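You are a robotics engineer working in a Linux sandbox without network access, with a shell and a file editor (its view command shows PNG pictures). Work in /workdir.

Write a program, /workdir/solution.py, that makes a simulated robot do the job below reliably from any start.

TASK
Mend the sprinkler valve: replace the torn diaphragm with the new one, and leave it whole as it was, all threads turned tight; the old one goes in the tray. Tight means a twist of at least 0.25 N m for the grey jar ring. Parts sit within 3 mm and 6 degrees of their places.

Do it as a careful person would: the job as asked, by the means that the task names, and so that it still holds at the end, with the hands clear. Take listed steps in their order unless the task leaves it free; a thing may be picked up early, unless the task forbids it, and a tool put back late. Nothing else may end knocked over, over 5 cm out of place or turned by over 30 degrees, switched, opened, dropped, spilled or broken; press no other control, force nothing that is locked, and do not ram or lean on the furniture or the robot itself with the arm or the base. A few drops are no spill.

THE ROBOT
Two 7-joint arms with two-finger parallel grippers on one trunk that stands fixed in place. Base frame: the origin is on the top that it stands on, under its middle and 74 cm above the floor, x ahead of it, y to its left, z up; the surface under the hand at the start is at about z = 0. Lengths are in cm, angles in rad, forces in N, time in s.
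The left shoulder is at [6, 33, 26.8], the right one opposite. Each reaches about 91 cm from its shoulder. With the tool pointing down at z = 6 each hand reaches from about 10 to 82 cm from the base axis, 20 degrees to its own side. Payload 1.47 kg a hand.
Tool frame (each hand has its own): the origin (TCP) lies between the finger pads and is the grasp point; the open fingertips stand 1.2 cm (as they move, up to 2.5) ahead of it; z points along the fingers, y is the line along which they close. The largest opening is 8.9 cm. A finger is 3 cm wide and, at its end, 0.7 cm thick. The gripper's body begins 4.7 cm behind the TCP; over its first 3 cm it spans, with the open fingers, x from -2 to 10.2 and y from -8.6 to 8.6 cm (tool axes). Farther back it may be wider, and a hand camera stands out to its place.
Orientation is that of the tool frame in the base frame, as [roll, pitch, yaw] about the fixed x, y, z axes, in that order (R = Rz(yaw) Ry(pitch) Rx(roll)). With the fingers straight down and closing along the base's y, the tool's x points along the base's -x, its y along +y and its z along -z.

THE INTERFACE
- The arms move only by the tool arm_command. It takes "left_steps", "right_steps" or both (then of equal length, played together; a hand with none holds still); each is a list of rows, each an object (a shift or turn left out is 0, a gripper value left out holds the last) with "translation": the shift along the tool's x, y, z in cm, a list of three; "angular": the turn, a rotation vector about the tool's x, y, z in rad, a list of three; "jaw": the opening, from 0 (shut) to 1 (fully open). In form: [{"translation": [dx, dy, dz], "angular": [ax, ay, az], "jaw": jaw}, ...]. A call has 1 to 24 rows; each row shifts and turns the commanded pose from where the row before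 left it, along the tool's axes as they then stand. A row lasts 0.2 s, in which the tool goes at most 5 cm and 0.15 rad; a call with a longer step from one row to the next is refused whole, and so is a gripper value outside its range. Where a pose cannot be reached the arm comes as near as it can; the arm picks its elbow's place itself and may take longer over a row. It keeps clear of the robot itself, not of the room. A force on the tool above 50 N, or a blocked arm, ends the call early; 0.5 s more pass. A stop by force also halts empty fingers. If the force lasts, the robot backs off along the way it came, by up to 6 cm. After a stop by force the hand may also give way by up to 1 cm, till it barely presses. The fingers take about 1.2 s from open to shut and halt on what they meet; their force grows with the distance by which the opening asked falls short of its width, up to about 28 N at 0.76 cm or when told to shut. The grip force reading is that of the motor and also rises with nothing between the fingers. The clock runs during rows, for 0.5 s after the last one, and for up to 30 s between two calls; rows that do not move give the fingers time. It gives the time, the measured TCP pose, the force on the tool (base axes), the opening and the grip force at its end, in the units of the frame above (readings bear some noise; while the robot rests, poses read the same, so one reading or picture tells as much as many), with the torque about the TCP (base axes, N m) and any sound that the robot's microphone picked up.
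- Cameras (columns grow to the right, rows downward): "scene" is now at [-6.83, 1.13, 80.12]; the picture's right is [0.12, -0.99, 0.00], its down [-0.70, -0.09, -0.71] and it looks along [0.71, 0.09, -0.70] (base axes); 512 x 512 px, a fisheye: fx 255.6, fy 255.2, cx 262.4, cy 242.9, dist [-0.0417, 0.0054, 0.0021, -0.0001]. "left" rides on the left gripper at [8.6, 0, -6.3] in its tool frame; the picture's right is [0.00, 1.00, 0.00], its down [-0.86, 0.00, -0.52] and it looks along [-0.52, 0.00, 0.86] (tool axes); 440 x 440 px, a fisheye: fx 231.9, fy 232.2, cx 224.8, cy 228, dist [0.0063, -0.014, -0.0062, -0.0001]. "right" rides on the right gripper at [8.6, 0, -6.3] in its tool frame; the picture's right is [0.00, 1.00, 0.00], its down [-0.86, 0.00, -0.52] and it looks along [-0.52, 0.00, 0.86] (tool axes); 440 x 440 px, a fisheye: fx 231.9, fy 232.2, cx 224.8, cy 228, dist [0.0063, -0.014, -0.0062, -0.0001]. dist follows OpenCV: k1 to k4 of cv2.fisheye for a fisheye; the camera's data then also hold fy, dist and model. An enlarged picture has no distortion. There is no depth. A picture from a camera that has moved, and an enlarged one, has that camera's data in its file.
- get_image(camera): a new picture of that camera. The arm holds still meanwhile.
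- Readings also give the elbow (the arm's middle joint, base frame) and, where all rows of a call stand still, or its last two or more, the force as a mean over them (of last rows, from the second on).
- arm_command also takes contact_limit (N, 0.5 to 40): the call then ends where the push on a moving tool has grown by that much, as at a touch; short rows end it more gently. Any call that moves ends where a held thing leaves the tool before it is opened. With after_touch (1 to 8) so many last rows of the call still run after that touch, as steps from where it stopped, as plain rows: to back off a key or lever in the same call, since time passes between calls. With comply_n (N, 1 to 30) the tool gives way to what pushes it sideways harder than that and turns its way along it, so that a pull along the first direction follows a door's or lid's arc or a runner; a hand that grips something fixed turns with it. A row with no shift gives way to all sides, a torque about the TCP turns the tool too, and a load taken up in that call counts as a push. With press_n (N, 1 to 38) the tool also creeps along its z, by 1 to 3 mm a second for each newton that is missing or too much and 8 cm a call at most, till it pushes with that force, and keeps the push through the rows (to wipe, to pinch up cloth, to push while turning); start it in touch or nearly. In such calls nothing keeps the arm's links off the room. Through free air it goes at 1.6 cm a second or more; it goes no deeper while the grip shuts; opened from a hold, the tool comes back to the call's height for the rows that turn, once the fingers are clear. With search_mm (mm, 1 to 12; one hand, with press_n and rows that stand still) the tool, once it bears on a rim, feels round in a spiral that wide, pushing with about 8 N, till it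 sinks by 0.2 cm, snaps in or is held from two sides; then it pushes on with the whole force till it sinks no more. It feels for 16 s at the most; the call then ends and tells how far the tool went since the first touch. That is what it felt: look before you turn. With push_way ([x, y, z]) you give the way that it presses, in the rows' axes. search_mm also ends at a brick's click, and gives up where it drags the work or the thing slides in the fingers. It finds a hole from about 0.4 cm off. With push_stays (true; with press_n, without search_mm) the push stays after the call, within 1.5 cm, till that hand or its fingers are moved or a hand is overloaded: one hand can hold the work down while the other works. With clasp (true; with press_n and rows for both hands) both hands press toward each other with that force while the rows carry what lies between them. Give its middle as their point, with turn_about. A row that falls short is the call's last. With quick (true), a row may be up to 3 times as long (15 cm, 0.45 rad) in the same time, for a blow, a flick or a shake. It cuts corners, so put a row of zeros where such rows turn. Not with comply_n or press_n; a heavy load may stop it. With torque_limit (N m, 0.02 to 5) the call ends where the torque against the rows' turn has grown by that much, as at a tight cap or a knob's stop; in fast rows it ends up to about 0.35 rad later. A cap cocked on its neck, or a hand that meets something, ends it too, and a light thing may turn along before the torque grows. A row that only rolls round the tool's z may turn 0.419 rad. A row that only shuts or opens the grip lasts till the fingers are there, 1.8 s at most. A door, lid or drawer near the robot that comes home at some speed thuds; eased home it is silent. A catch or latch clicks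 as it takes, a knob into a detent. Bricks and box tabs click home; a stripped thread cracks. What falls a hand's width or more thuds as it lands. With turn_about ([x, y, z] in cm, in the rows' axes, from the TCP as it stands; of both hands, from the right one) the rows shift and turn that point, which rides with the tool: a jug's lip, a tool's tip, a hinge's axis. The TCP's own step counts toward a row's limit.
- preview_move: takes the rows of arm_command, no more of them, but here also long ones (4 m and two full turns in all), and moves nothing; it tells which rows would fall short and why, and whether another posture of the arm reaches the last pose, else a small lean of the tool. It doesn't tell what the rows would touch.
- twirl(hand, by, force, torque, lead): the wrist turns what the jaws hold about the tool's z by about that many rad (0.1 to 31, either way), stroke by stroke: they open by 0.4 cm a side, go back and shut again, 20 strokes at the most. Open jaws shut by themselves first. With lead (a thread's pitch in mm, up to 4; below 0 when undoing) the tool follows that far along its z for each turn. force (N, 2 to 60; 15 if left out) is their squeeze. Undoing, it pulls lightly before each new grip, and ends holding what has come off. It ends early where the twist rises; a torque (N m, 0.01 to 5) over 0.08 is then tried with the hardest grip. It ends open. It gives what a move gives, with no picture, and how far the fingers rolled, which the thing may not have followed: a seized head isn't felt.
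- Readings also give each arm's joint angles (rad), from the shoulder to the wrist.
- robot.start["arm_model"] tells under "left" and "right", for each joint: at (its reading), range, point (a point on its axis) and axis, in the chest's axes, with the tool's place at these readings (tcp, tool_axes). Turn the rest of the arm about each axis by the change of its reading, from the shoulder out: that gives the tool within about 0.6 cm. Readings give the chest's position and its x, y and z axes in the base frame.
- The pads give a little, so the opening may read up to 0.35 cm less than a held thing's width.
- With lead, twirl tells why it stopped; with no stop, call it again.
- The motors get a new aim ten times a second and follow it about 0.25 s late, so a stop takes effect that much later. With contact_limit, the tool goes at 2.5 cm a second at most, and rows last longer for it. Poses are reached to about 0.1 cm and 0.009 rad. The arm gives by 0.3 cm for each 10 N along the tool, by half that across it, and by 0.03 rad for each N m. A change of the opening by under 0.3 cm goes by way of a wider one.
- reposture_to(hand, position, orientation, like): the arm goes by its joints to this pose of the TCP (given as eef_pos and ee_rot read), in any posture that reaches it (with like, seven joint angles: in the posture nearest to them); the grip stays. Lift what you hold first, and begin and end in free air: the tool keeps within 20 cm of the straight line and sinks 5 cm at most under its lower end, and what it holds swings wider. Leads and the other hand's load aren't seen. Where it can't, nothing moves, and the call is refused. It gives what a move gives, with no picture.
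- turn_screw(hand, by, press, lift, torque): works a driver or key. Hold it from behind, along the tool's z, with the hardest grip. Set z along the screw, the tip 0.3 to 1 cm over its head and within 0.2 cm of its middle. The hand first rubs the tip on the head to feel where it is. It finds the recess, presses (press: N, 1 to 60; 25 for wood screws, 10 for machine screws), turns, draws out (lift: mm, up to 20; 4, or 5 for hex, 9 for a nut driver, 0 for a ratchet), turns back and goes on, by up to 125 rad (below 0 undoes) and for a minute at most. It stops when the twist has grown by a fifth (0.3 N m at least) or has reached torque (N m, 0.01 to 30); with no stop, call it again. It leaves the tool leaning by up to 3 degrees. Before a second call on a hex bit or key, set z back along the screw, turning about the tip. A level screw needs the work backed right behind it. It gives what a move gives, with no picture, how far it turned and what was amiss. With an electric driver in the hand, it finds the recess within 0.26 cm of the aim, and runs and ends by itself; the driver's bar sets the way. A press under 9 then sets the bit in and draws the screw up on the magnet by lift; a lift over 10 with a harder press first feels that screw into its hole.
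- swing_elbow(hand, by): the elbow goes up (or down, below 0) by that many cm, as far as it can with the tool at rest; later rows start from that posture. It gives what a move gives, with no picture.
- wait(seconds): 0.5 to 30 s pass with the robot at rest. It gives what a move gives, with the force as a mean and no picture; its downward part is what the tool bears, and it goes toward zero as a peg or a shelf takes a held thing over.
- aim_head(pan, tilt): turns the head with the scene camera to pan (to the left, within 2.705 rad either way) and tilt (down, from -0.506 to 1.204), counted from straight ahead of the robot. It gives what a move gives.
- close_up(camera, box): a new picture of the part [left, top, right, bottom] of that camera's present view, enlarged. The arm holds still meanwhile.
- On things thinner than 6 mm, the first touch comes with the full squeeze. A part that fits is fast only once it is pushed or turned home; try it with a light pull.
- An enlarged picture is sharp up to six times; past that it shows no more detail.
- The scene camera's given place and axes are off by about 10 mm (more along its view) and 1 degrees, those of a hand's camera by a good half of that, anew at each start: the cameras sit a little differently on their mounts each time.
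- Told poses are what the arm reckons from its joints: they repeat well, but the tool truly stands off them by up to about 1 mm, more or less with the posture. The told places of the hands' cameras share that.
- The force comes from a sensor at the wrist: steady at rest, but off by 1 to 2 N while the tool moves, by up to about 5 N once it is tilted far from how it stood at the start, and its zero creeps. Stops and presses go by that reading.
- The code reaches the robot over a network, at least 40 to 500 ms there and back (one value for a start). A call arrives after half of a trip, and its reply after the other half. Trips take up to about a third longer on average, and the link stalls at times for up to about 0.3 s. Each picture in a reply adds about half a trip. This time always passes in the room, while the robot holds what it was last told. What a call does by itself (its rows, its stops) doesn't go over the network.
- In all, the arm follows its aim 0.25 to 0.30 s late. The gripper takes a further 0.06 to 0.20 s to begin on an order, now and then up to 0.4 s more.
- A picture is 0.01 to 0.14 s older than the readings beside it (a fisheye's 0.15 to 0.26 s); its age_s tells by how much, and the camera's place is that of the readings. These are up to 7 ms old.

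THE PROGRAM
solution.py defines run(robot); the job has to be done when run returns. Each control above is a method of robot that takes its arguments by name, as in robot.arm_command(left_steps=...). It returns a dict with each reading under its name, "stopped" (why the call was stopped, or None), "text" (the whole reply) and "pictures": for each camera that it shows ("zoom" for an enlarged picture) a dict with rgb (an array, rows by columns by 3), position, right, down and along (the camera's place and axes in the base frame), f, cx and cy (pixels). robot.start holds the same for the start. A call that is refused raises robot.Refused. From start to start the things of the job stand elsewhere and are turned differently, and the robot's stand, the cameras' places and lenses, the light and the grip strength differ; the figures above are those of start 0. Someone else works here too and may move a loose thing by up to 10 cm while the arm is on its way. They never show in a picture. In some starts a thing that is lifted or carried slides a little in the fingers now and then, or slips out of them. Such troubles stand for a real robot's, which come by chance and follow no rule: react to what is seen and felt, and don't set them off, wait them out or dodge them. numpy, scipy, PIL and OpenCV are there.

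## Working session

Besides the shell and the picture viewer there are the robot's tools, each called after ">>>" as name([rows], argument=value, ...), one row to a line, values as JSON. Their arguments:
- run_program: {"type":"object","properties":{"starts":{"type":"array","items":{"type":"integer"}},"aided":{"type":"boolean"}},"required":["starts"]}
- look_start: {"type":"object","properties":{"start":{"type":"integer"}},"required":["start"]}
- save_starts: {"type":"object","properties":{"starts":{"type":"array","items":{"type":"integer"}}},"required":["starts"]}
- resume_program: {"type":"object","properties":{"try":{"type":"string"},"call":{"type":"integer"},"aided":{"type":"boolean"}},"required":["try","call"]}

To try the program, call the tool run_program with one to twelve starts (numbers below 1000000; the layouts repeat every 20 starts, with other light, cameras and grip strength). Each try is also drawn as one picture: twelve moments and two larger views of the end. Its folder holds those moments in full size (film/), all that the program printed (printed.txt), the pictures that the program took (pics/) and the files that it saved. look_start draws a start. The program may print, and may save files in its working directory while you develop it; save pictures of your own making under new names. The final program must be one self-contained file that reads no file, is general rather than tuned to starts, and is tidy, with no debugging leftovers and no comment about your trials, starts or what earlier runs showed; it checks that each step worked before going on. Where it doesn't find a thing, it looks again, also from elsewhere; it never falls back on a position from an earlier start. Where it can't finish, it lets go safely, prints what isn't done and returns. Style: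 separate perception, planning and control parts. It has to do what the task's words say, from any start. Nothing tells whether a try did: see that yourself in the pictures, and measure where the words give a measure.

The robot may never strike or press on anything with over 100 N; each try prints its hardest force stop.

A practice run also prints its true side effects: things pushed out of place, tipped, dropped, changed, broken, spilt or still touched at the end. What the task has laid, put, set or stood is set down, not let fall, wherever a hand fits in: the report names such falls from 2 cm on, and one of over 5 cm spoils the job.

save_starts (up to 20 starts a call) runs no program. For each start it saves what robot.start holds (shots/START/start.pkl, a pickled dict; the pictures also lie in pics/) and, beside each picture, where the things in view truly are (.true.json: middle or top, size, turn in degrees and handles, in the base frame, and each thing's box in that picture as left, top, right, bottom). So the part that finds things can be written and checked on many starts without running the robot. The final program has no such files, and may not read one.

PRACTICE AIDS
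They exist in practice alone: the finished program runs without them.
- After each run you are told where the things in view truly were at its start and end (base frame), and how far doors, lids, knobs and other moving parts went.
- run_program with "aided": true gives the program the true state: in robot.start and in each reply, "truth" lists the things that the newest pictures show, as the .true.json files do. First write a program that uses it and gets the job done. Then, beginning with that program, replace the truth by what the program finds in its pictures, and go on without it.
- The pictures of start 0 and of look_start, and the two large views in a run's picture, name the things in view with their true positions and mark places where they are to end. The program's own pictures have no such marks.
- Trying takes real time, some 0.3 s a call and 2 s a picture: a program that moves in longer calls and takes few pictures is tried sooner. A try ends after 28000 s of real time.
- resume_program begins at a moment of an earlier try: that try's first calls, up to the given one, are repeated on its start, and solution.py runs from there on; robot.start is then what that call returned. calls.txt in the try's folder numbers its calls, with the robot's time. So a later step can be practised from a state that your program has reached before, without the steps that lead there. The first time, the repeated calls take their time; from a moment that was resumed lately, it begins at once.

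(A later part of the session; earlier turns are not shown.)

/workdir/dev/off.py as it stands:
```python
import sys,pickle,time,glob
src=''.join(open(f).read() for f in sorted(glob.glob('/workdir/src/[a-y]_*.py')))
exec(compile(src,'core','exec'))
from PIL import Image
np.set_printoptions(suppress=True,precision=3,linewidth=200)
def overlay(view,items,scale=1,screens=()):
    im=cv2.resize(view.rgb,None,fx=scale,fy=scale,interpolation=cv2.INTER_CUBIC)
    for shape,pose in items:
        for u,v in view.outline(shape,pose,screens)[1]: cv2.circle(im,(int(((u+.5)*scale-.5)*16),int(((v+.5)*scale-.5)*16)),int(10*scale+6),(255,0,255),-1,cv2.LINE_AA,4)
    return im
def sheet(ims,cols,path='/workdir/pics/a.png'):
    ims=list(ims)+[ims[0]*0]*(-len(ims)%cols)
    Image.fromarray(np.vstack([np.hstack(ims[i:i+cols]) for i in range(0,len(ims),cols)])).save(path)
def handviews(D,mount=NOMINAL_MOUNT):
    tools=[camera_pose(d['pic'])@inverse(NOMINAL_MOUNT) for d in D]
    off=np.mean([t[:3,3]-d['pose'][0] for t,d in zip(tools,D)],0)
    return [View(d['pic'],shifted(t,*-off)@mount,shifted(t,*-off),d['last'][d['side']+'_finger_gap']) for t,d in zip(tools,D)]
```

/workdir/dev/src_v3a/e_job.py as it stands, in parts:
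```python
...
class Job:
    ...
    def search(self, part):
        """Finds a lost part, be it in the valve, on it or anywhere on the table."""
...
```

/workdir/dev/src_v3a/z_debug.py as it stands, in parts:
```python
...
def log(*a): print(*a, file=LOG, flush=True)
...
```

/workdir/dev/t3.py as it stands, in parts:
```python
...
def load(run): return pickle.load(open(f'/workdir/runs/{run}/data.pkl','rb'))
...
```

```bash
cd /workdir; cat > dev/lg.sh <<'E'
#!/bin/sh
# lg.sh RUN from to : log without previews and failed examines
grep -v preview /workdir/runs/$1/log.txt | sed 's/np.float64//g; s/  */ /g; s/the force on the tool changed by as muc/TOUCH/; s/{.contact_limit.: /{/' | awk '/examine/{ if (last=="ex") {n++; keep=$0; next} else {last="ex"; print; next} } { if (n>0) {print "   ...", n-1, "more"; print keep}; n=0; last=""; print }' | sed -n "${2:-1},${3:-999}p" | cut -c1-${4:-175}
E
chmod +x dev/lg.sh; cat runs/027_start9/printed.txt; dev/lg.sh 027_start9 26 90
```

```text
take out the torn diaphragm: the spring slipped out of the fingers
put the torn diaphragm in the tray: the torn diaphragm slipped out of the fingers
put the torn diaphragm in the tray: the torn diaphragm slipped out of the fingers
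find the torn diaphragm: the torn diaphragm was not found
find the torn diaphragm: the torn diaphragm was not found
find the torn diaphragm: the torn diaphragm was not found
find the torn diaphragm: the torn diaphragm was not found
put the torn diaphragm in the tray: the torn diaphragm is not at hand
put the torn diaphragm in the tray: the torn diaphragm is not at hand
put in the new diaphragm: the new diaphragm was not found
find the new diaphragm: the new diaphragm was not found
find the new diaphragm: the new diaphragm was not found
find the new diaphragm: the new diaphragm was not found
find the new diaphragm: the new diaphragm was not found
Not done: find the torn diaphragm; find the new diaphragm; put the torn diaphragm in the tray; put in the new diaphragm; put in the spring; put in the bonnet; put in the jar ring; tighten the ring
 #120 held bonnet slid 0.9 [21.9 -3.45 5.4 ] d [0. 0. 1.1] lean 0 TRUE [21.9, -3.4, 8.1] foot 5.2 tilt 1
 #123 t196.5 left {2.5} [22.16, -3.67, 6.75] F [0.0, -0.3, 0.3] gap 2.44 TOUCH
#123 t196.5 release
 tilt -0.0 twist 0.04 elbow [9.61, 26.8, 55.69]
 #127 sight bonnet OK 0.82 [22.03 -3.47 0. ] d [-0.01 0.08 0. ] lean 0 TRUE [22.1, -3.6, 2.9] foot 0.0 tilt 0
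#127 t200.3 take_from_valve spring
#132 t207.0 grasp spring [32.41 6.08 8.5 ]
 #135 sight spring OK 0.72 [32.41 5.99 8.5 ] d [-0. -0.09 0. ] lean 0 TRUE [32.5, 5.9, 9.6] foot 8.5 tilt 0
 gap 1.68 tilt 0.0 twist -0.04 elbow [6.5, 31.2, 56.51]
#136 t212.7 set_down [43. 0. 0.]
NOTE inject drop of spring at [43.11 -0.03 11.56] tilt 0.92
 #144 t224.4 left {} [43.16, -0.02, 11.55] F [0.0, 0.3, -0.5] gap 1.32 injected
 !! set_down Dropped the spring slipped out of the fingers
#144 t224.4 search spring
 #151 examine [40.11 7.87 0. ] [(0.54), (0.61), 0.56] [40.86 6.77 2.28] lean 3 TRUE [40.6, 7.2, 1.1] foot 0.0 tilt 180
   ... 4 more
 #164 examine [41.2 7.58 1.6 ] [(0.48), 0.57, 0.37] [41.18 6.72 3.01] lean 5 TRUE [40.6, 7.2, 1.1] foot 0.0 tilt 180
#164 t247.9 take_from_valve torn diaphragm
#169 t255.2 grasp torn diaphragm [32.41 6.08 7.1 ]
 #172 sight torn diaphragm OK 0.56 [32.45 6.15 7.1 ] d [0.04 0.07 0. ] lean 0 TRUE [32.5, 6.0, 8.7] foot 7.1 tilt 0
 gap 1.2 tilt 0.0 twist -0.05 elbow [6.2, 31.0, 56.5]
#173 t260.7 discard
#173 t260.7 find_tray
 [ 21. -16.]
#178 t266.4 set_down [ 21. -16. 0.4]
NOTE inject drop of torn diaphragm at [ 21.04 -16.08 23.99] tilt 0.8
 #184 t276.9 left {} [21.1, -16.05, 24.03] F [-0.1, 0.2, -0.6] gap 0.0 injected
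 !! set_down Dropped the torn diaphragm slipped out of the fingers
 !! discard Dropped the torn diaphragm slipped out of the fingers
#184 t276.9 search torn diaphragm
 #191 examine [ 25.95 -17.17 0. ] [(0.26), (0.23), 0.41, 0.67] [ 23.15 -17.29 1.57] lean 128 yaw -107 TRUE [23.2, -17.4, 1.8] foot -1.3 tilt 128
   ... 0 more
 #196 examine [ 23.15 -17.34 0. ] [(0.23), 0.37, (0.23), 0.68] [ 22.95 -17.37 1.47] lean 128 yaw -105 TRUE [23.2, -17.4, 1.8] foot -1.3 tilt 128
#196 t289.6 discard
#196 t289.6 pick_up torn diaphragm
 #202 sight torn diaphragm NO 0.38 [ 23.52 -16.11 2.76] d [ 0.1 0.04 -0.01] lean 128 yaw -107 TRUE [23.2, -17.4, 1.8] foot -1.3 tilt 128
#202 t298.4 search torn diaphragm
 #209 examine [27.81 -3.37 0. ] [(0.19), 0.38] [30.45 -1.87 2.03] lean 40 yaw -17 
   ... 2 more
 #216 examine [ 23.14 -17.36 0.4 ] [(0.21), (0.29), 0.43, 0.63] [ 23.19 -17.32 1.67] lean 128 yaw -107 TRUE [23.2, -17.4, 1.8] foot -1.3 tilt 128
 #223 sight torn diaphragm OK 0.68 [ 23.52 -16.25 2.79] d [ 0.01 -0.12 0.02] lean 130 yaw -109 TRUE [23.2, -17.4, 1.8] foot -1.3 tilt 128
 #227 sight torn diaphragm OK 0.76 [ 23.47 -16.26 2.78] d [-0.05 -0.02 -0.03] lean 130 yaw -104 TRUE [23.2, -17.4, 1.8] foot -1.3 tilt 128
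#227 t332.4 grasp torn diaphragm [ 23.48 -16.22 2.83]
 #230 sight torn diaphragm OK 0.68 [ 23.31 -16.18 2.82] d [-0.17 0.03 -0.01] lean 130 yaw -105 TRUE [23.1, -17.3, 1.8] foot -1.3 tilt 128
 gap 4.36 tilt 12.0 twist 2.71 elbow [13.5, 13.6, 48.1]
#230 t339.9 set_down [43.5 14. 0. ]
 #237 held torn diaphragm askew 0.76 [43. 15.79 8.45] d [ 0.13 -0.04 -0.05] lean 87 yaw -76 TRUE [43.4, 14.2, 8.5] foot 5.7 tilt 85
 #239 t353.3 left {5} [43.48, 14.99, 7.86] F [0.0, -1.7, -0.2] gap 4.36 TOUCH
#240 t354.2 set_down [43. 0. 0.]
#240 t354.2 set_down [43.5 18.5 0. ]
 #248 held torn diaphragm slid 0.57 [43.42 20.25 8.75] d [-0. 0.05 -0.23] lean 87 yaw -86 TRUE [43.7, 18.9, 8.7] foot 5.9 tilt 88
 #249 t363.8 left {} [43.73, 19.55, 9.18] F [-0.2, -2.2, -1.1] gap 3.56 the held thing left the tool; the commanded pose is now the measured one
 !! set_down Dropped the torn diaphragm slipped out of the fingers
 !! discard Dropped the torn diaphragm slipped out of the fingers
#249 t363.8 search torn diaphragm
 #257 examine [36.2 15.18 1.6 ] [(0.26), 0.37, (0.31), (0.29)] [39.31 16.76 3. ] lean 2 TRUE [44.0, 19.2, 23.1] foot 19.8 tilt 118
   ... 10 more
 #282 examine [36.62 -2.82 1.6 ] [(0.17), 0.28, 0.37, 0.3] [36.34 -6.66 3.32] lean 42 yaw 62 TRUE [30.6, 4.6, 13.9] foot 10.6 tilt 118
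 #285 NOTE low elbow [-10.89, 52.11, 42.2] [17.07, 22.0, 27.89] [3.14, 0.003, -1.529]
 #300 examine [36.62 -2.82 1.6 ] [(0.2), 0.27, 0.26, 0.34] [39.76 -1.17 2.87] lean 127 yaw 150 TRUE [36.1, -10.5, 23.3] foot 19.9 tilt 118
   ... 4 more
 #322 examine [ 21.77 -41.06 0. ] [(0.14), (0.04)] [ 25.54 -39.62 2.43] lean 50 yaw 164 
 !! search Trouble the torn diaphragm was not found
#322 t442.1 search torn diaphragm
 #332 examine [36.2 15.18 1.6 ] [(0.19), 0.28, 0.38] [38.66 15.6 2.63] lean 129 yaw -127 TRUE [43.8, 19.2, 23.0] foot 19.7 tilt 118
```

View /workdir/runs/027_start9/film.png

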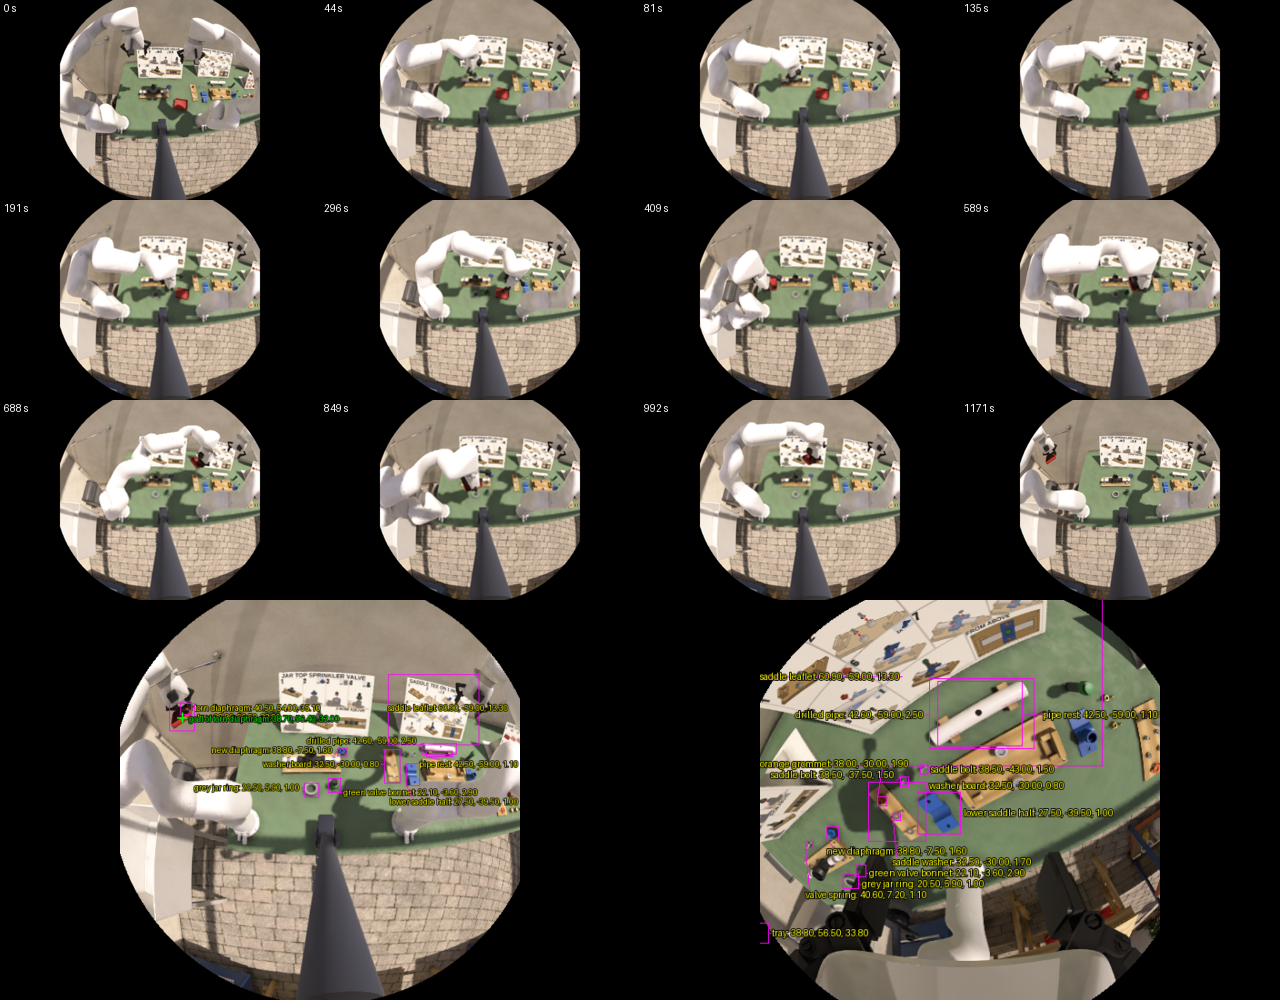

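```bash
cd /workdir; cat runs/027_start2/printed.txt | head -20; dev/lg.sh 027_start2 1 4; dev/lg.sh 027_start2 24 75; grep -n "stopped\|force" runs/027_start2/calls.txt | head -5; head -5 runs/027_start2/calls.txt
```

```text
take out the torn diaphragm: the spring slipped out of the fingers
find the spring: the spring was not found
find the spring: the spring was not found
find the spring: the spring was not found
find the spring: the spring was not found
Not done: find the spring; take out the torn diaphragm; put the torn diaphragm in the tray; put in the new diaphragm; put in the spring; put in the bonnet; put in the jar ring; tighten the ring
#1 t1.5 survey
#12 t19.9 calibrate
 left [27.64 15.95 0. ] [ 0.06 -0.34 0.89] offset [ 0.15 -0.01 0.05]
 yaw 90.9 tray [17.5 -7. ] new [array([8.18, 6.32])] True
 #114 t205.8 left {2.5} [16.86, 7.4, 5.65] F [-0.6, 0.6, 0.7] gap 2.45 TOUCH
#114 t205.8 release
 tilt 0.0 twist -0.38 elbow [-2.5, 33.1, 55.32]
 #118 sight bonnet OK 0.88 [16.99 7.45 0. ] d [0.03 0.01 0. ] lean 0 TRUE [16.9, 7.5, 2.9] foot 0.0 tilt 0
#118 t210.2 take_from_valve spring
#123 t218.7 grasp spring [27.64 15.95 8.5 ]
 #126 sight spring OK 0.62 [27.61 15.89 8.5 ] d [-0.03 -0.06 0. ] lean 0 TRUE [27.4, 16.0, 9.6] foot 8.5 tilt 0
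 gap 1.67 tilt 0.0 twist -0.28 elbow [-6.61, 32.9, 53.8]
#127 t225.4 set_down [35. 12. 0.]
NOTE inject drop of spring at [34.96 12.04 11.55] tilt 0.92
 #135 t241.0 left {} [34.9, 11.98, 11.49] F [-0.8, 0.2, 0.1] gap 1.22 injected
 !! set_down Dropped the spring slipped out of the fingers
#135 t241.0 search spring
 #142 examine [32.26 17.57 0. ] [(0.21), (0.25), 0.34] [28.07 18.77 0.78] lean 86 yaw -157 
   ... 19 more
 #180 examine [31.59 19.01 1.6 ] [(0.18), (0.17)] [29.18 21.04 3.93] lean 16 yaw 67 
 #183 NOTE low elbow [-15.5, 43.6, 44.5] [16.81, 16.02, 23.85] [-3.136, 0.002, -0.997]
 #187 examine [23.12 4.36 0. ] [(-0.13), (0.26), (-0.04)] [25.67 6.11 1.49] lean 10 yaw 107 
   ... 12 more
 #215 examine [17.5 -7. 0.4] [(0.23), 0.37, (0.25)] [18.83 -3.54 1.87] lean 5 
 !! search Trouble the spring was not found
#215 t354.4 search spring
 #222 examine [32.26 24.57 0. ] [(0.19), 0.37] [29.46 26.4 1.04] lean 5 
   ... 31 more
 #293 examine [17.5 -7. 0.4] [(0.25), (0.16), 0.26] [14.89 -8.34 1.13] lean 87 yaw 13 
 !! search Trouble the spring was not found
#293 t467.5 search spring
 #300 examine [32.26 24.67 0. ] [(0.21), 0.35] [29.33 26.37 0.96] lean 4 
   ... 29 more
 #369 examine [17.5 -7. 0.4] [(0.17), (-0.19)] [16.17 -1.86 2.37] lean 19 yaw -54 
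 !! search Trouble the spring was not found
#369 t575.1 search spring
 #376 examine [32.26 24.67 0. ] [(0.29), (0.24), 0.36] [29.18 26.07 0.91] lean 91 yaw -176 
   ... 31 more
 #451 examine [17.5 -7. 0.4] [(0.26), (0.25), (0.13)] [15.74 -2.07 2.34] lean 15 yaw -151 
 !! search Trouble the spring was not found
1 1.5 s wait
2 2.6 s arm_command
3 7.4 s arm_command
4 8.7 s arm_command
5 14.4 s arm_command
```

View /workdir/runs/027_start2/film.png

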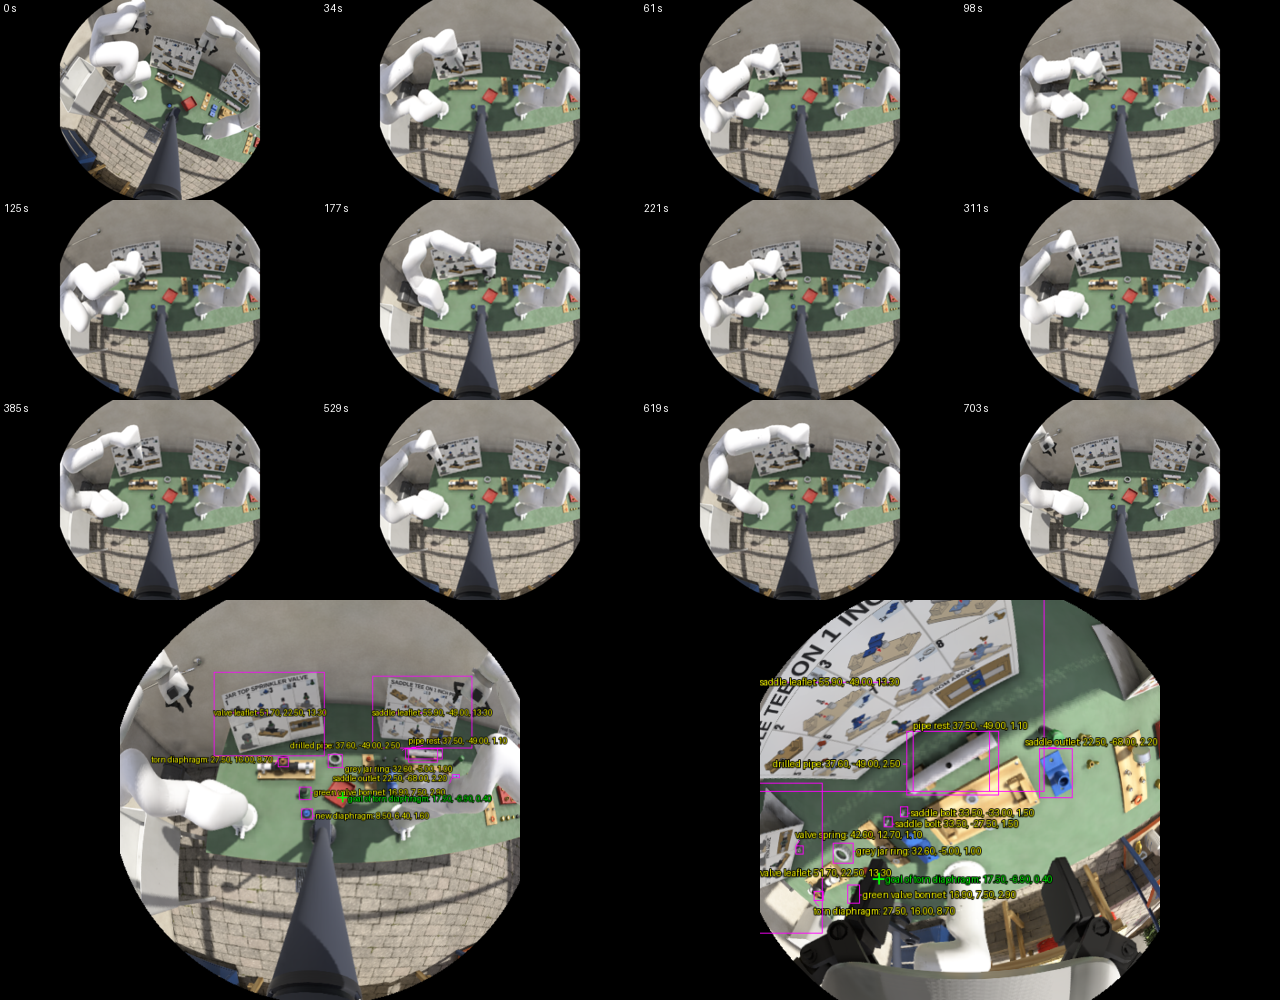

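```bash
cd /workdir; cat > dev/t12.py <<'E'
import pickle,sys
for r in sys.argv[2:]:
    D=pickle.load(open(f'/workdir/runs/{r}/data.pkl','rb')); last={}
    print(r)
    for d in D:
        for t in d['truth'] or []:
            if sys.argv[1] in t['name'] and last.get(t['name'])!=t['centre']:
                last[t['name']]=t['centre']; print('  ',d['n'],t['name'],t['centre'],t.get('turn'),t.get('tilt'))
E
python dev/t12.py "valve leaflet" 027_start2 027_start8 027_start0 027_start11; grep NOTE runs/027_start8/log.txt | head; dev/lg.sh 027_start8 30 45
```

```text
027_start2
   89 valve leaflet [46.4, 21.7, 13.3] None 0
   142 valve leaflet [51.7, 22.5, 13.3] None 0
027_start8
   96 valve leaflet [41.6, 25.3, 13.3] None 0
   149 valve leaflet [44.8, 26.8, 13.3] None 0
027_start0
   89 valve leaflet [53.7, 2.7, 13.3] None 0
027_start11
   89 valve leaflet [49.9, -2.3, 13.3] None 0
  #14 NOTE low elbow [-11.0, 14.6, 42.81] [22.94, 14.8, 41.13] [3.14, 0.0, -0.822]
NOTE inject drop of spring at [30.66 14.17 11.43] tilt 0.92
#125 t188.4 take_from_valve spring
#130 t196.8 grasp spring [22.41 15.91 8.5 ]
 #133 sight spring OK 0.59 [22.41 15.92 8.5 ] d [-0.01 0.01 0. ] lean 0 TRUE [22.5, 16.0, 9.6] foot 8.5 tilt 0
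 gap 1.68 tilt 0.0 twist -0.12 elbow [-6.69, 41.62, 52.3]
#134 t202.1 set_down [30.5 14. 0. ]
NOTE inject drop of spring at [30.66 14.17 11.43] tilt 0.92
 #142 t214.2 left {} [30.63, 14.09, 11.46] F [0.0, 0.6, -0.5] gap 1.32 injected
 !! set_down Dropped the spring slipped out of the fingers
#142 t214.2 search spring
 #149 examine [26.36 12.83 1.6 ] [(0.15), 0.38] [22.88 12.86 2.84] lean 4 
   ... 24 more
 #211 examine [12.5 -9. 0.4] [(0.17), (0.09), 0.35] [ 8.93 -5.07 1.39] lean 92 yaw -1 
 !! search Trouble the spring was not found
#211 t283.6 search spring
 #218 examine [26.36 12.83 1.6 ] [(0.11), (0.15)] [23.47 12.7 4.02] lean 7 yaw -52 
   ... 26 more
```

```bash
cd /workdir; cat runs/027_start0/printed.txt | head -20;  dev/lg.sh 027_start0 30 100 160
```

```text
take out the torn diaphragm: the spring slipped out of the fingers
put the torn diaphragm in the tray: the torn diaphragm slipped out of the fingers
put the torn diaphragm in the tray: the torn diaphragm slipped out of the fingers
put in the spring: the spring was not found
put in the spring: the spring slipped out of the fingers
find the spring: the spring was not found
find the spring: the spring was not found
find the spring: the spring was not found
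find the spring: the spring was not found
the left arm fell short
Not done: find the spring; put in the spring; put in the bonnet; put in the jar ring; tighten the ring; check the tray
 #126 sight spring OK 0.58 [27.54 11.09 8.5 ] d [-0.05 0.04 0. ] lean 0 TRUE [27.5, 11.0, 9.6] foot 8.5 tilt 0
 gap 1.68 tilt 0.0 twist -0.1 elbow [0.0, 35.51, 55.91]
#127 t194.5 set_down [19. 9. 0.]
NOTE inject drop of spring at [18.95 8.98 11.54] tilt 0.92
 #135 NOTE low elbow [29.51, 46.79, 38.79] [18.95, 8.81, 11.52] [3.141, 0.323, -0.576]
 #135 t206.7 left {} [18.95, 8.81, 11.52] F [0.1, -0.1, 0.0] gap 1.32 injected
 !! set_down Dropped the spring slipped out of the fingers
#135 t206.7 search spring
 #144 examine [19.91 8.36 0. ] [(0.33), 0.4, (0.42)] [20.13 8.22 1.6 ] lean 92 yaw 146 TRUE [20.0, 8.2, 0.9] foot -0.3 tilt 90
   ... 18 more
 #198 examine [19.96 8.06 0. ] [(0.29), 0.41, 0.51] [20.23 8.14 0.8 ] lean 90 yaw 147 TRUE [20.0, 8.2, 0.9] foot -0.3 tilt 90
#198 t283.4 take_from_valve torn diaphragm
#203 t290.9 grasp torn diaphragm [27.59 11.05 7.1 ]
 #206 sight torn diaphragm OK 0.51 [27.58 11.14 7.1 ] d [-0.02 0.1 0. ] lean 0 TRUE [27.5, 11.0, 8.7] foot 7.1 tilt 0
 gap 1.2 tilt 0.0 twist 0.12 elbow [4.01, 39.31, 55.81]
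#207 t296.2 discard
#207 t296.2 find_tray
 [ 33.5 -12.1]
#212 t301.9 set_down [ 33.5 -12.1 0.4]
NOTE inject drop of torn diaphragm at [ 33.51 -12.18 24.07] tilt 0.8
 #218 t312.0 left {} [33.46, -12.25, 24.06] F [-0.2, -0.3, 0.3] gap 0.0 injected
 !! set_down Dropped the torn diaphragm slipped out of the fingers
 !! discard Dropped the torn diaphragm slipped out of the fingers
#218 t312.0 search torn diaphragm
 #225 examine [ 28.05 -11.41 0. ] [(0.17), 0.29, 0.33, (0.21)] [30.2 -9.14 1.56] lean 44 yaw -93 TRUE [34.3, -9.9, 2.0] foot 0.4 tilt 0
   ... 1 more
 #231 examine [34.36 -9.84 0.4 ] [0.82, 0.8] [34.34 -9.88 1.96] lean 0 TRUE [34.3, -9.9, 2.0] foot 0.4 tilt 0
#231 t325.3 discard
#231 t325.3 pick_up torn diaphragm
 #237 sight torn diaphragm OK 0.79 [34.35 -9.84 0.4 ] d [-0.01 0.03 0. ] lean 0 TRUE [34.3, -9.9, 2.0] foot 0.4 tilt 0
 #241 sight torn diaphragm OK 0.73 [34.38 -9.83 0.4 ] d [0.03 0.01 0. ] lean 0 TRUE [34.3, -9.9, 2.0] foot 0.4 tilt 0
#241 t339.0 grasp torn diaphragm [34.38 -9.83 0.4 ]
 #244 sight torn diaphragm OK 0.52 [34.36 -9.82 0.4 ] d [-0.02 0.01 0. ] lean 0 TRUE [34.2, -9.9, 2.0] foot 0.4 tilt 0
 gap 1.2 tilt -0.0 twist -0.52 elbow [14.39, 18.81, 51.61]
#244 t342.2 find_tray
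NOTE inject drop of torn diaphragm at [34.3 -9.83 7.18] tilt 0.72
 #250 t351.1 left {} [34.27, -9.93, 7.14] F [-0.4, -0.3, 0.2] gap 0.0 injected
 !! find_tray Dropped the torn diaphragm slipped out of the fingers
 !! discard Dropped the torn diaphragm slipped out of the fingers
#250 t351.1 search torn diaphragm
 #257 examine [27.77 -8.62 0. ] [(0.18), (0.17)] [30.8 -8.72 1.99] lean 18 yaw -168 TRUE [34.2, -13.2, 2.0] foot 0.4 tilt 0
   ... 2 more
 #264 examine [ 34.32 -13.18 0.4 ] [0.83, 0.85, 0.43, 0.53] [ 34.36 -13.16 2.03] lean 0 TRUE [34.2, -13.2, 2.0] foot 0.4 tilt 0
#264 t365.6 discard
#264 t365.6 pick_up torn diaphragm
 #270 sight torn diaphragm OK 0.88 [ 34.31 -13.15 0.4 ] d [-0.05 0. 0. ] lean 0 TRUE [34.2, -13.2, 2.0] foot 0.4 tilt 0
 #274 sight torn diaphragm OK 0.73 [ 34.29 -13.13 0.4 ] d [-0.02 0.02 0. ] lean 0 TRUE [34.2, -13.2, 2.0] foot 0.4 tilt 0
#274 t380.2 grasp torn diaphragm [ 34.29 -13.13 0.4 ]
 #277 sight torn diaphragm OK 0.58 [ 34.31 -13.14 0.4 ] d [ 0.02 -0.01 0. ] lean 0 TRUE [34.2, -13.2, 2.0] foot 0.4 tilt 0
 gap 1.2 tilt 0.0 twist 0.89 elbow [13.0, 15.82, 50.09]
#277 t383.7 find_tray
 [ 33.5 -12.5]
#282 t390.0 set_down [ 33.5 -12.5 0.4]
 #287 held torn diaphragm slid 0.59 [ 33.5 -12.51 6.95] d [ 0. 0.01 -0.04] lean 1 TRUE [33.4, -12.6, 8.5] foot 6.9 tilt 0
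 #290 t402.9 left {2.5} [33.44, -12.48, 4.75] F [-0.2, -0.5, 0.6] gap 1.2 TOUCH
#290 t402.9 release
 tilt 1.0 twist 0.9 elbow [12.69, 16.39, 50.61]
 #294 sight torn diaphragm OK 0.84 [ 33.61 -12.4 0.4 ] d [0.02 0. 0. ] lean 0 TRUE [33.5, -12.5, 2.0] foot 0.4 tilt 0
#294 t406.7 check_tray
#294 t406.7 find_tray
 [ 33.5 -12.1]
 #300 sight torn diaphragm OK 0.86 [ 33.6 -12.43 0.4 ] d [-0. -0.03 -0. ] lean 0 TRUE [33.5, -12.5, 2.0] foot 0.4 tilt 0
#300 t412.2 pick_up new diaphragm
 #306 sight new diaphragm OK 0.79 [17.62 2.56 0. ] d [0.12 0.11 0. ] lean 0 TRUE [17.5, 2.5, 1.6] foot 0.0 tilt 0
 #310 sight new diaphragm OK 0.71 [17.62 2.57 0. ] d [0.01 0.01 0. ] lean 0 TRUE [17.5, 2.5, 1.6] foot 0.0 tilt 0
#310 t424.8 grasp new diaphragm [17.62 2.57 0. ]
 #313 sight new diaphragm OK 0.6 [17.64 2.58 0. ] d [0.01 0. 0. ] lean 0 TRUE [17.6, 2.5, 1.6] foot 0.0 tilt 0
 gap 1.2 tilt -0.0 twist 0.26 elbow [7.2, 30.2, 56.41]
#313 t427.9 insert
 #318 held new diaphragm askew 0.7 [27.56 11.07 10.9 ] d [-0. 0.01 -0.1 ] lean 1 TRUE [27.5, 11.0, 12.4] foot 10.8 tilt 0
 #322 held new diaphragm askew 0.71 [27.57 11.02 8.59] d [ 0.01 -0.01 -0.01] lean 0 TRUE [27.5, 11.0, 10.1] foot 8.5 tilt 1
```

```bash
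cd /workdir; dev/lg.sh 027_start0 104 140 160;  cat runs/027_start11/printed.txt | head -20;  dev/lg.sh 027_start11 32 120 160 | grep -v "find_tray\|^ \[\| discard"
```

```text
#325 t443.5 release
 tilt 1.0 twist 0.13 elbow [3.7, 39.48, 55.8]
 #329 sight new diaphragm OK 0.74 [27.56 11.03 7.2 ] d [-0.03 -0.02 0.1 ] lean 0 TRUE [27.5, 11.0, 8.7] foot 7.1 tilt 0
#329 t447.0 pick_up spring
 #335 sight spring NO 0.43 [21.2 7.61 1.15] d [0.03 0.07 0.32] lean 91 yaw 147 TRUE [20.0, 8.2, 0.9] foot -0.3 tilt 90
#335 t452.3 search spring
 #342 examine [19.96 8.37 0. ] [(0.29), 0.49, (0.42)] [20.15 8.12 1.52] lean 1 TRUE [20.0, 8.2, 0.9] foot -0.3 tilt 90
   ... 0 more
 #347 examine [20.07 8.23 0. ] [(0.24), (0.19), 0.68] [20.15 8.28 0.81] lean 90 yaw 141 TRUE [20.0, 8.2, 0.9] foot -0.3 tilt 90
 #353 sight spring OK 0.73 [20.93 7.57 0.83] d [-0.06 -0.01 -0.01] lean 89 yaw 141 TRUE [20.0, 8.2, 0.9] foot -0.3 tilt 90
 #357 sight spring OK 0.72 [20.92 7.54 0.93] d [-0.02 -0.03 0.09] lean 90 yaw 141 TRUE [20.0, 8.2, 0.9] foot -0.3 tilt 90
#357 t479.7 grasp spring [20.86 7.57 0.83]
 #360 sight spring OK 0.72 [20.98 7.56 0.92] d [ 0.11 -0.01 0.08] lean 90 yaw 141 TRUE [20.1, 8.2, 0.8] foot -0.4 tilt 90
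 gap 1.68 tilt 12.0 twist 0.68 elbow [4.5, 32.79, 56.5]
#360 t483.3 set_down [18.5 8. 0. ]
 #367 held spring askew 0.71 [18.24 7.14 7.13] d [ 0.03 -0.01 -0.02] lean 47 yaw 74 TRUE [18.4, 7.9, 7.8] foot 6.2 tilt 47
 #370 t498.6 left {2.5} [18.13, 6.96, 3.11] F [-0.1, -0.6, 1.0] gap 1.68 TOUCH
#370 t498.6 release
 tilt -30.0 twist -0.32 elbow [7.91, 23.41, 54.89]
 #374 sight spring NO 0.34 [18.5 7.78 -0. ] d [ 0.2 0.51 -0. ] lean 0 TRUE [18.6, 8.5, 0.9] foot -0.3 tilt 90
#374 t502.3 search spring
 #382 examine [18.53 8.79 0. ] [(0.28), (0.34), 0.5] [18.59 8.71 0.73] lean 94 yaw 73 TRUE [18.6, 8.5, 0.9] foot -0.3 tilt 90
   ... 0 more
 #387 examine [18.62 8.66 0. ] [(0.25), 0.38, 0.77] [18.75 8.58 0.78] lean 91 yaw 74 TRUE [18.6, 8.5, 0.9] foot -0.3 tilt 90
#387 t517.2 pick_up spring
 #394 sight spring OK 0.81 [18.36 7.44 0.87] d [-0.06 -0.06 0.01] lean 90 yaw 74 TRUE [18.6, 8.5, 0.9] foot -0.3 tilt 90
 #398 sight spring OK 0.77 [18.33 7.46 0.89] d [-0.03 0.03 0.06] lean 90 yaw 73 TRUE [18.6, 8.5, 0.9] foot -0.3 tilt 90
#398 t535.6 grasp spring [18.32 7.42 0.83]
 #401 sight spring OK 0.78 [18.39 7.45 0.88] d [0.07 0.03 0.05] lean 90 yaw 74 TRUE [18.6, 8.5, 0.8] foot -0.4 tilt 90
 gap 1.68 tilt 12.0 twist 2.6 elbow [5.7, 29.51, 56.41]
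#401 t539.2 set_down [18.5 8. 0. ]
 #409 held spring slid 0.78 [17.69 8.06 7.27] d [-0. 0.02 -0.03] lean 48 yaw -6 TRUE [18.5, 7.9, 8.0] foot 6.4 tilt 47
 #412 t560.6 left {2.5} [17.19, 8.17, 2.8] F [-0.2, -0.2, 0.9] gap 1.68 TOUCH
#412 t560.6 release
 tilt 55.0 twist 2.92 elbow [4.29, 24.8, 55.4]
 #416 sight spring NO 0.32 [18.99 8.11 -0. ] d [ 1.27 -0.07 -0. ] lean 0 TRUE [19.1, 7.9, 0.9] foot -0.3 tilt 90
#416 t564.4 search spring
take out the torn diaphragm: the spring slipped out of the fingers
put the torn diaphragm in the tray: the torn diaphragm slipped out of the fingers
put the torn diaphragm in the tray: the torn diaphragm slipped out of the fingers
find the torn diaphragm: the torn diaphragm was not found
find the torn diaphragm: the torn diaphragm was not found
find the torn diaphragm: the torn diaphragm was not found
find the torn diaphragm: the torn diaphragm was not found
put the torn diaphragm in the tray: the torn diaphragm is not at hand
put the torn diaphragm in the tray: the torn diaphragm is not at hand
put in the new diaphragm: the new diaphragm slipped out of the fingers
put in the spring: the spring could not be picked up
put in the spring: the spring could not be picked up
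put in the spring: the spring could not be picked up
put in the spring: the spring could not be picked up
Not done: find the torn diaphragm; put the torn diaphragm in the tray; put in the spring; put in the bonnet; put in the jar ring; tighten the ring
#127 t186.6 set_down [33. -7.5 0. ]
NOTE inject drop of spring at [32.89 -7.55 11.52] tilt 0.92
 #135 t199.0 left {} [32.9, -7.57, 11.49] F [0.2, -0.1, 0.2] gap 1.25 injected
 !! set_down Dropped the spring slipped out of the fingers
#135 t199.0 search spring
 #142 examine [29.29 0.36 0. ] [(0.24), 0.48, (0.37)] [29.99 -0.34 1.49] lean 5 TRUE [29.5, -0.1, 0.9] foot -0.3 tilt 90
   ... 5 more
 #161 examine [29.72 -0.1 0. ] [(0.36), (0.26), 0.81] [29.63 -0.11 0.89] lean 91 yaw 113 TRUE [29.5, -0.1, 0.9] foot -0.3 tilt 90
#161 t226.8 take_from_valve torn diaphragm
#166 t234.4 grasp torn diaphragm [22.6 6.01 7.1 ]
 #169 sight torn diaphragm OK 0.58 [22.6 6.09 7.1 ] d [-0. 0.08 0. ] lean 0 TRUE [22.5, 6.0, 8.7] foot 7.1 tilt 0
 gap 1.19 tilt 0.0 twist -0.12 elbow [0.69, 35.4, 56.0]
#175 t245.1 set_down [ 17.9 -17.9 0.4]
NOTE inject drop of torn diaphragm at [ 17.85 -18. 13.38] tilt 0.84
 #182 t256.1 left {} [17.8, -17.95, 13.37] F [0.2, -0.4, 0.2] gap 0.0 injected
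 !! set_down Dropped the torn diaphragm slipped out of the fingers
#182 t256.1 search torn diaphragm
 #189 examine [ 16.89 -29.98 0. ] [0.32, (0.19), (0.17)] [ 16.07 -29.49 1.59] lean 3 
   ... 3 more
 #197 examine [ 20.36 -16.15 0.4 ] [(0.18), 0.3, 0.29, 0.63] [ 20.32 -16.09 1.73] lean 126 yaw -69 TRUE [20.3, -16.1, 1.8] foot -1.5 tilt 128
#197 t269.2 pick_up torn diaphragm
 #203 sight torn diaphragm OK 0.46 [ 19.88 -14.83 2.71] d [-0.01 0.07 -0.02] lean 127 yaw -70 TRUE [20.3, -16.1, 1.8] foot -1.5 tilt 128
 #207 sight torn diaphragm OK 0.59 [ 19.89 -14.76 2.68] d [ 0. 0.09 -0.06] lean 128 yaw -70 TRUE [20.3, -16.1, 1.8] foot -1.5 tilt 128
#207 t282.3 grasp torn diaphragm [ 19.93 -14.87 2.75]
 #210 sight torn diaphragm OK 0.58 [ 19.61 -14.84 2.72] d [-0.32 0.02 -0.03] lean 128 yaw -65 TRUE [20.1, -16.1, 1.8] foot -1.5 tilt 128
 gap 4.32 tilt -9.0 twist 0.38 elbow [19.9, 17.09, 47.81]
#210 t286.1 set_down [33.5 -8.5 0. ]
 #217 held torn diaphragm slid 0.41 [32.07 -8.93 7.92] d [-0. -0.02 -0.08] lean 65 yaw 15 TRUE [33.3, -8.5, 8.5] foot 5.2 tilt 65
 #219 t299.3 left {5} [32.29, -8.62, 5.16] F [1.1, 0.7, 2.0] gap 4.23 TOUCH
#220 t300.3 set_down [33. 23. 0.]
#220 t300.3 set_down [ 31.5 -12.5 0. ]
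 #225 NOTE low elbow [29.6, 36.2, 44.7] [31.56, -11.37, 9.62] [-3.042, -0.944, -1.684]
 !! set_down Dropped the torn diaphragm slipped out of the fingers
#226 t310.7 search torn diaphragm
 #237 examine [28.39 3.5 0. ] [(0.08), 0.25, 0.26] [29.9 8.99 1.99] lean 46 yaw 3 TRUE [31.1, -10.3, 23.2] foot 20.0 tilt 109
   ... 0 more
 #238 examine [26.83 -2.88 1.6 ] [(0.11), 0.22, 0.21, (0.01)] [29.95 -2.85 3.39] lean 1 
 #244 NOTE low elbow [18.22, 10.5, 42.01] [35.88, -9.96, 23.92] [-3.136, -0.004, -0.962]
 #249 examine [28.55 4.39 0. ] [(0.05), 0.27] [23.78 5.52 1.72] lean 130 yaw -2 TRUE [35.2, -8.9, 23.2] foot 20.0 tilt 108
   ... 20 more
 #307 examine [18.52 8.9 1.6 ] [(0.19), (0.16), 0.29, (0.17)] [19.96 7.81 3.54] lean 42 yaw 64 
 !! search Trouble the torn diaphragm was not found
#307 t384.2 search torn diaphragm
 #317 examine [28.39 3.5 0. ] [(0.11), 0.29] [31.3 0.68 1.38] lean 126 yaw 50 
   ... 29 more
 #415 examine [22.21 7.63 1.6 ] [(-0.13), 0.0, 0.0, 0.0] [22.21 7.63 3.2 ] lean 0 
 !! search Trouble the torn diaphragm was not found
#415 t484.3 search torn diaphragm
 #424 examine [17.32 -5.24 0. ] [(0.15), 0.32, (0.13)] [20.57 -3.41 1.46] lean 2 
   ... 27 more
 #510 examine [18.52 8.9 1.6 ] [(0.27), (0.24), 0.35] [21.73 9.7 3.18] lean 125 yaw -149 
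 !! search Trouble the torn diaphragm was not found
#510 t559.5 search torn diaphragm
 #520 examine [17.3 -5.22 0. ] [(0.15), 0.32, (0.2)] [20.56 -3.31 1.42] lean 3 
   ... 24 more
 #591 examine [18.52 8.9 1.6 ] [(0.21), (0.2), (0.21)] [21.64 9.64 3.79] lean 131 yaw -151 
 !! search Trouble the torn diaphragm was not found
#591 t624.7 pick_up torn diaphragm
 !! pick_up Trouble the torn diaphragm is not at hand
#591 t624.7 pick_up torn diaphragm
 !! pick_up Trouble the torn diaphragm is not at hand
#591 t624.7 pick_up new diaphragm
#600 t634.5 calibrate
 right [22.42 5.97 0. ] [ 0.09 0.35 -0.52] offset [-0.06 -0. -0.05]
 #634 sight new diaphragm OK 0.87 [9.91 1.32 0. ] d [-0.55 -0.1 0. ] lean 0 TRUE [10.0, 1.4, 1.6] foot 0.0 tilt 0
 #638 sight new diaphragm OK 0.74 [9.89 1.34 0. ] d [-0.02 0.02 0. ] lean 0 TRUE [10.0, 1.4, 1.6] foot 0.0 tilt 0
#638 t681.7 grasp new diaphragm [9.89 1.34 0. ]
 #641 sight new diaphragm OK 0.59 [9.88 1.34 0. ] d [-0.01 -0. 0. ] lean 0 TRUE [10.0, 1.4, 1.6] foot 0.0 tilt 0
 gap 1.19 tilt 0.0 twist -1.24 elbow [0.9, -27.81, 55.71]
#641 t684.7 insert
 #647 held new diaphragm askew 0.71 [22.29 5.81 10.57] d [-0.22 0. 0.08] lean 3 TRUE [22.5, 6.1, 12.3] foot 10.7 tilt 0
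 #651 held new diaphragm slid 0.73 [22.4 5.94 8.59] d [-0. -0. -0.01] lean 0 TRUE [22.6, 6.2, 10.3] foot 8.6 tilt 3
#652 t696.7 line_up [22.42 5.97 7.1 ]
 err [-0.01 -0.02] z 8.59
 #654 t700.2 right {2.5} [22.54, 6.07, 12.4] F [-0.4, -0.3, 0.4] gap 1.19 TOUCH
 #655 t702.8 right {'press_n': 6, 'comply_n': 1} [22.46, 5.97, 12.18] F [-0.5, -1.8, 5.6] gap 1.19 
 #659 held new diaphragm askew 0.65 [22.44 6.14 8.42] d [ 0.29 -0.05 -0.07] lean 5 TRUE [22.5, 6.1, 10.1] foot 8.1 tilt 7
#660 t706.9 line_up [22.42 5.97 7.1 ]
NOTE inject drop of new diaphragm at [22.59 6.15 13.11] tilt 0
```

```bash
cd /workdir; cat > dev/slides.py <<'E'
import sys,re,glob
for f in sorted(glob.glob(f'/workdir/runs/{sys.argv[1]}*/log.txt')):
    for l in open(f):
        m=re.search(r'held .* d \[([^\]]*)\]',l)
        if (m and max(abs(float(x)) for x in m.group(1).split())>0.3) or 'left the tool' in l:
            print(f.split('/')[-2],re.sub(' +',' ',l.rstrip())[:150])
E
python dev/slides.py 02
```

```text
021_start4  #136 t206.5 left {'contact_limit': 5} [36.91, 18.56, 5.48] F [-0.2, -0.1, -0.1] gap 1.24 the held thing left the tool; the commanded pose is now the 
023_start12  #248 t368.7 left {} [43.05, 11.37, 17.97] F [0.6, 0.9, -0.3] gap 0.0 the held thing left the tool; the commanded pose is now the measured one
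023_start13  #314 held jar ring slid 0.77 [32.51 6.14 9.38] d [-0. 0. 0.38] lean [0.03 0.16] TRUE [32.4, 6.1] foot 9.4 tilt 0
023_start3  #185 held new diaphragm askew 0.77 [27.33 15.67 10.15] d [0.09 0.02 0.6 ] lean [-0.26 0.47] TRUE [27.4, 15.9] foot 10.1 tilt 0
023_start3  #247 held bonnet slid 0.87 [27.34 15.84 12.08] d [0. 0.03 0.34] lean [-0.17 0.13] TRUE [27.4, 16.0] foot 12.0 tilt 0
025_start1  #125 held jar ring askew 0.74 [20.5 9.02 6.47] d [-0.1 0. -0.37] lean 1 TRUE [20.5, 8.9, 7.4] foot 6.4 tilt 1
025_start7  #162 t228.3 left {} [32.39, 20.98, 18.04] F [0.2, -0.4, 0.2] gap 0.0 the held thing left the tool; the commanded pose is now the measured one
026_start5  #210 t278.8 left {} [40.91, 16.99, 15.34] F [-0.9, 0.4, 0.2] gap 1.26 the held thing left the tool; the commanded pose is now the measured one heard:
026_start5  #509 held bonnet slid 0.79 [32.47 21.08 12.09] d [-0. 0.03 0.36] lean 1 TRUE [32.5, 21.0, 14.9] foot 12.1 tilt 0
027_start0  #580 t768.7 left {} [16.54, 8.18, 40.39] F [0.2, -0.5, 0.3] gap 1.24 the held thing left the tool; the commanded pose is now the measured one heard: 
027_start13  #113 held bonnet askew 0.86 [43.63 0.99 4.52] d [-1.17 0.14 2.06] lean 12 yaw -123 TRUE [43.2, 0.5, 7.2] foot 3.7 tilt 12
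027_start13  #449 held spring askew 0.64 [24.6 12.17 6.23] d [-0.09 0.05 0.56] lean 3 TRUE [24.4, 12.1, 7.1] foot 6.0 tilt 4
027_start13  #611 t734.7 right {} [32.4, 6.01, 11.37] F [0.1, 0.0, 1.5] gap 2.81 the held thing left the tool; the commanded pose is now the measured one
027_start9  #120 held bonnet slid 0.9 [21.9 -3.45 5.4 ] d [0. 0. 1.1] lean 0 TRUE [21.9, -3.4, 8.1] foot 5.2 tilt 1
027_start9  #249 t363.8 left {} [43.73, 19.55, 9.18] F [-0.2, -2.2, -1.1] gap 3.56 the held thing left the tool; the commanded pose is now the measured one
```

```bash
cd /workdir; cat dev/t3.py dev/t11.py; python dev/t3.py 027_start13 128 134 140 154
```

```text
exec(open('/workdir/dev/off.py').read())
def load(run): return pickle.load(open(f'/workdir/runs/{run}/data.pkl','rb'))
def view_of(d): return View(dict(rgb=d['rgb'],f=d['f'],cx=d['c'][0],cy=d['c'][1]),d['camera'],d['tool'],d['gap'])
PARTS={p.name:p for p in (RING,BONNET,SPRING,TORN,NEW)}
if __name__=='__main__':
    run=sys.argv[1]; ns=[int(a) for a in sys.argv[2:]]
    ims=[]
    for d in load(run):
        if d['n'] in ns:
            v=view_of(d); ims.append(cv2.resize(overlay(v,[(PARTS[d['part']].shape,d['pose'])]),(448,448)))
            print(d['n'],d['part'],d['tool'][:3,3],np.degrees(heading_of(d['tool'])),v.rgb.shape)
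    sheet(ims,min(3,len(ims)))
exec(open('/workdir/dev/t7.py').read().split("def job")[0])
def job(a):
    run,d=a; part=PARTS[d['part']]; v=view_of(d)
    t=[t for t in d['truth'] or [] if d['part'].split()[0] in t['name'] and d['part'].split()[-1] in t['name']]
    p=d['guess'][:3,3].copy() if 'guess' in d else np.r_[np.array(d['t']['centre'])[:2]+[1,-1],0]
    if not t or np.hypot(*(p[:2]-t[0]['centre'][:2]))>4: return None
    if p[2]>5: p[2]=part.seat
    out=list(locate_tumbled(v,part,p,3.5,scr(d)))
    return f"{run} {d['n']} {part.name} true {t[0]['tilt']} "+' | '.join(f"{s.support:.2f} {np.degrees(lean_of(s.pose)):.0f} e{np.linalg.norm(middle_of(part.shape,s.pose)-t[0]['centre']):.1f}" for s in out)
if __name__=='__main__':
    runs=[r.split('/')[-1] for r in sorted(glob.glob(f'/workdir/runs/{sys.argv[1]}*'))]
    with Pool(8) as p: out=p.map(job,[(r,d) for r in runs for d in load(r) if d.get('examined') or 't' in d])
    for o in out:
        if o: print(o)
128 spring [32.697  5.952 16.754] -45.11748393390314 (440, 440, 3)
134 spring [32.658  6.041 17.585] -59.706442422445726 (440, 440, 3)
140 spring [32.675  6.026 24.01 ] -45.52667526129736 (440, 440, 3)
154 spring [36.008  6.001 23.975] -42.26019957547033 (440, 440, 3)
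```

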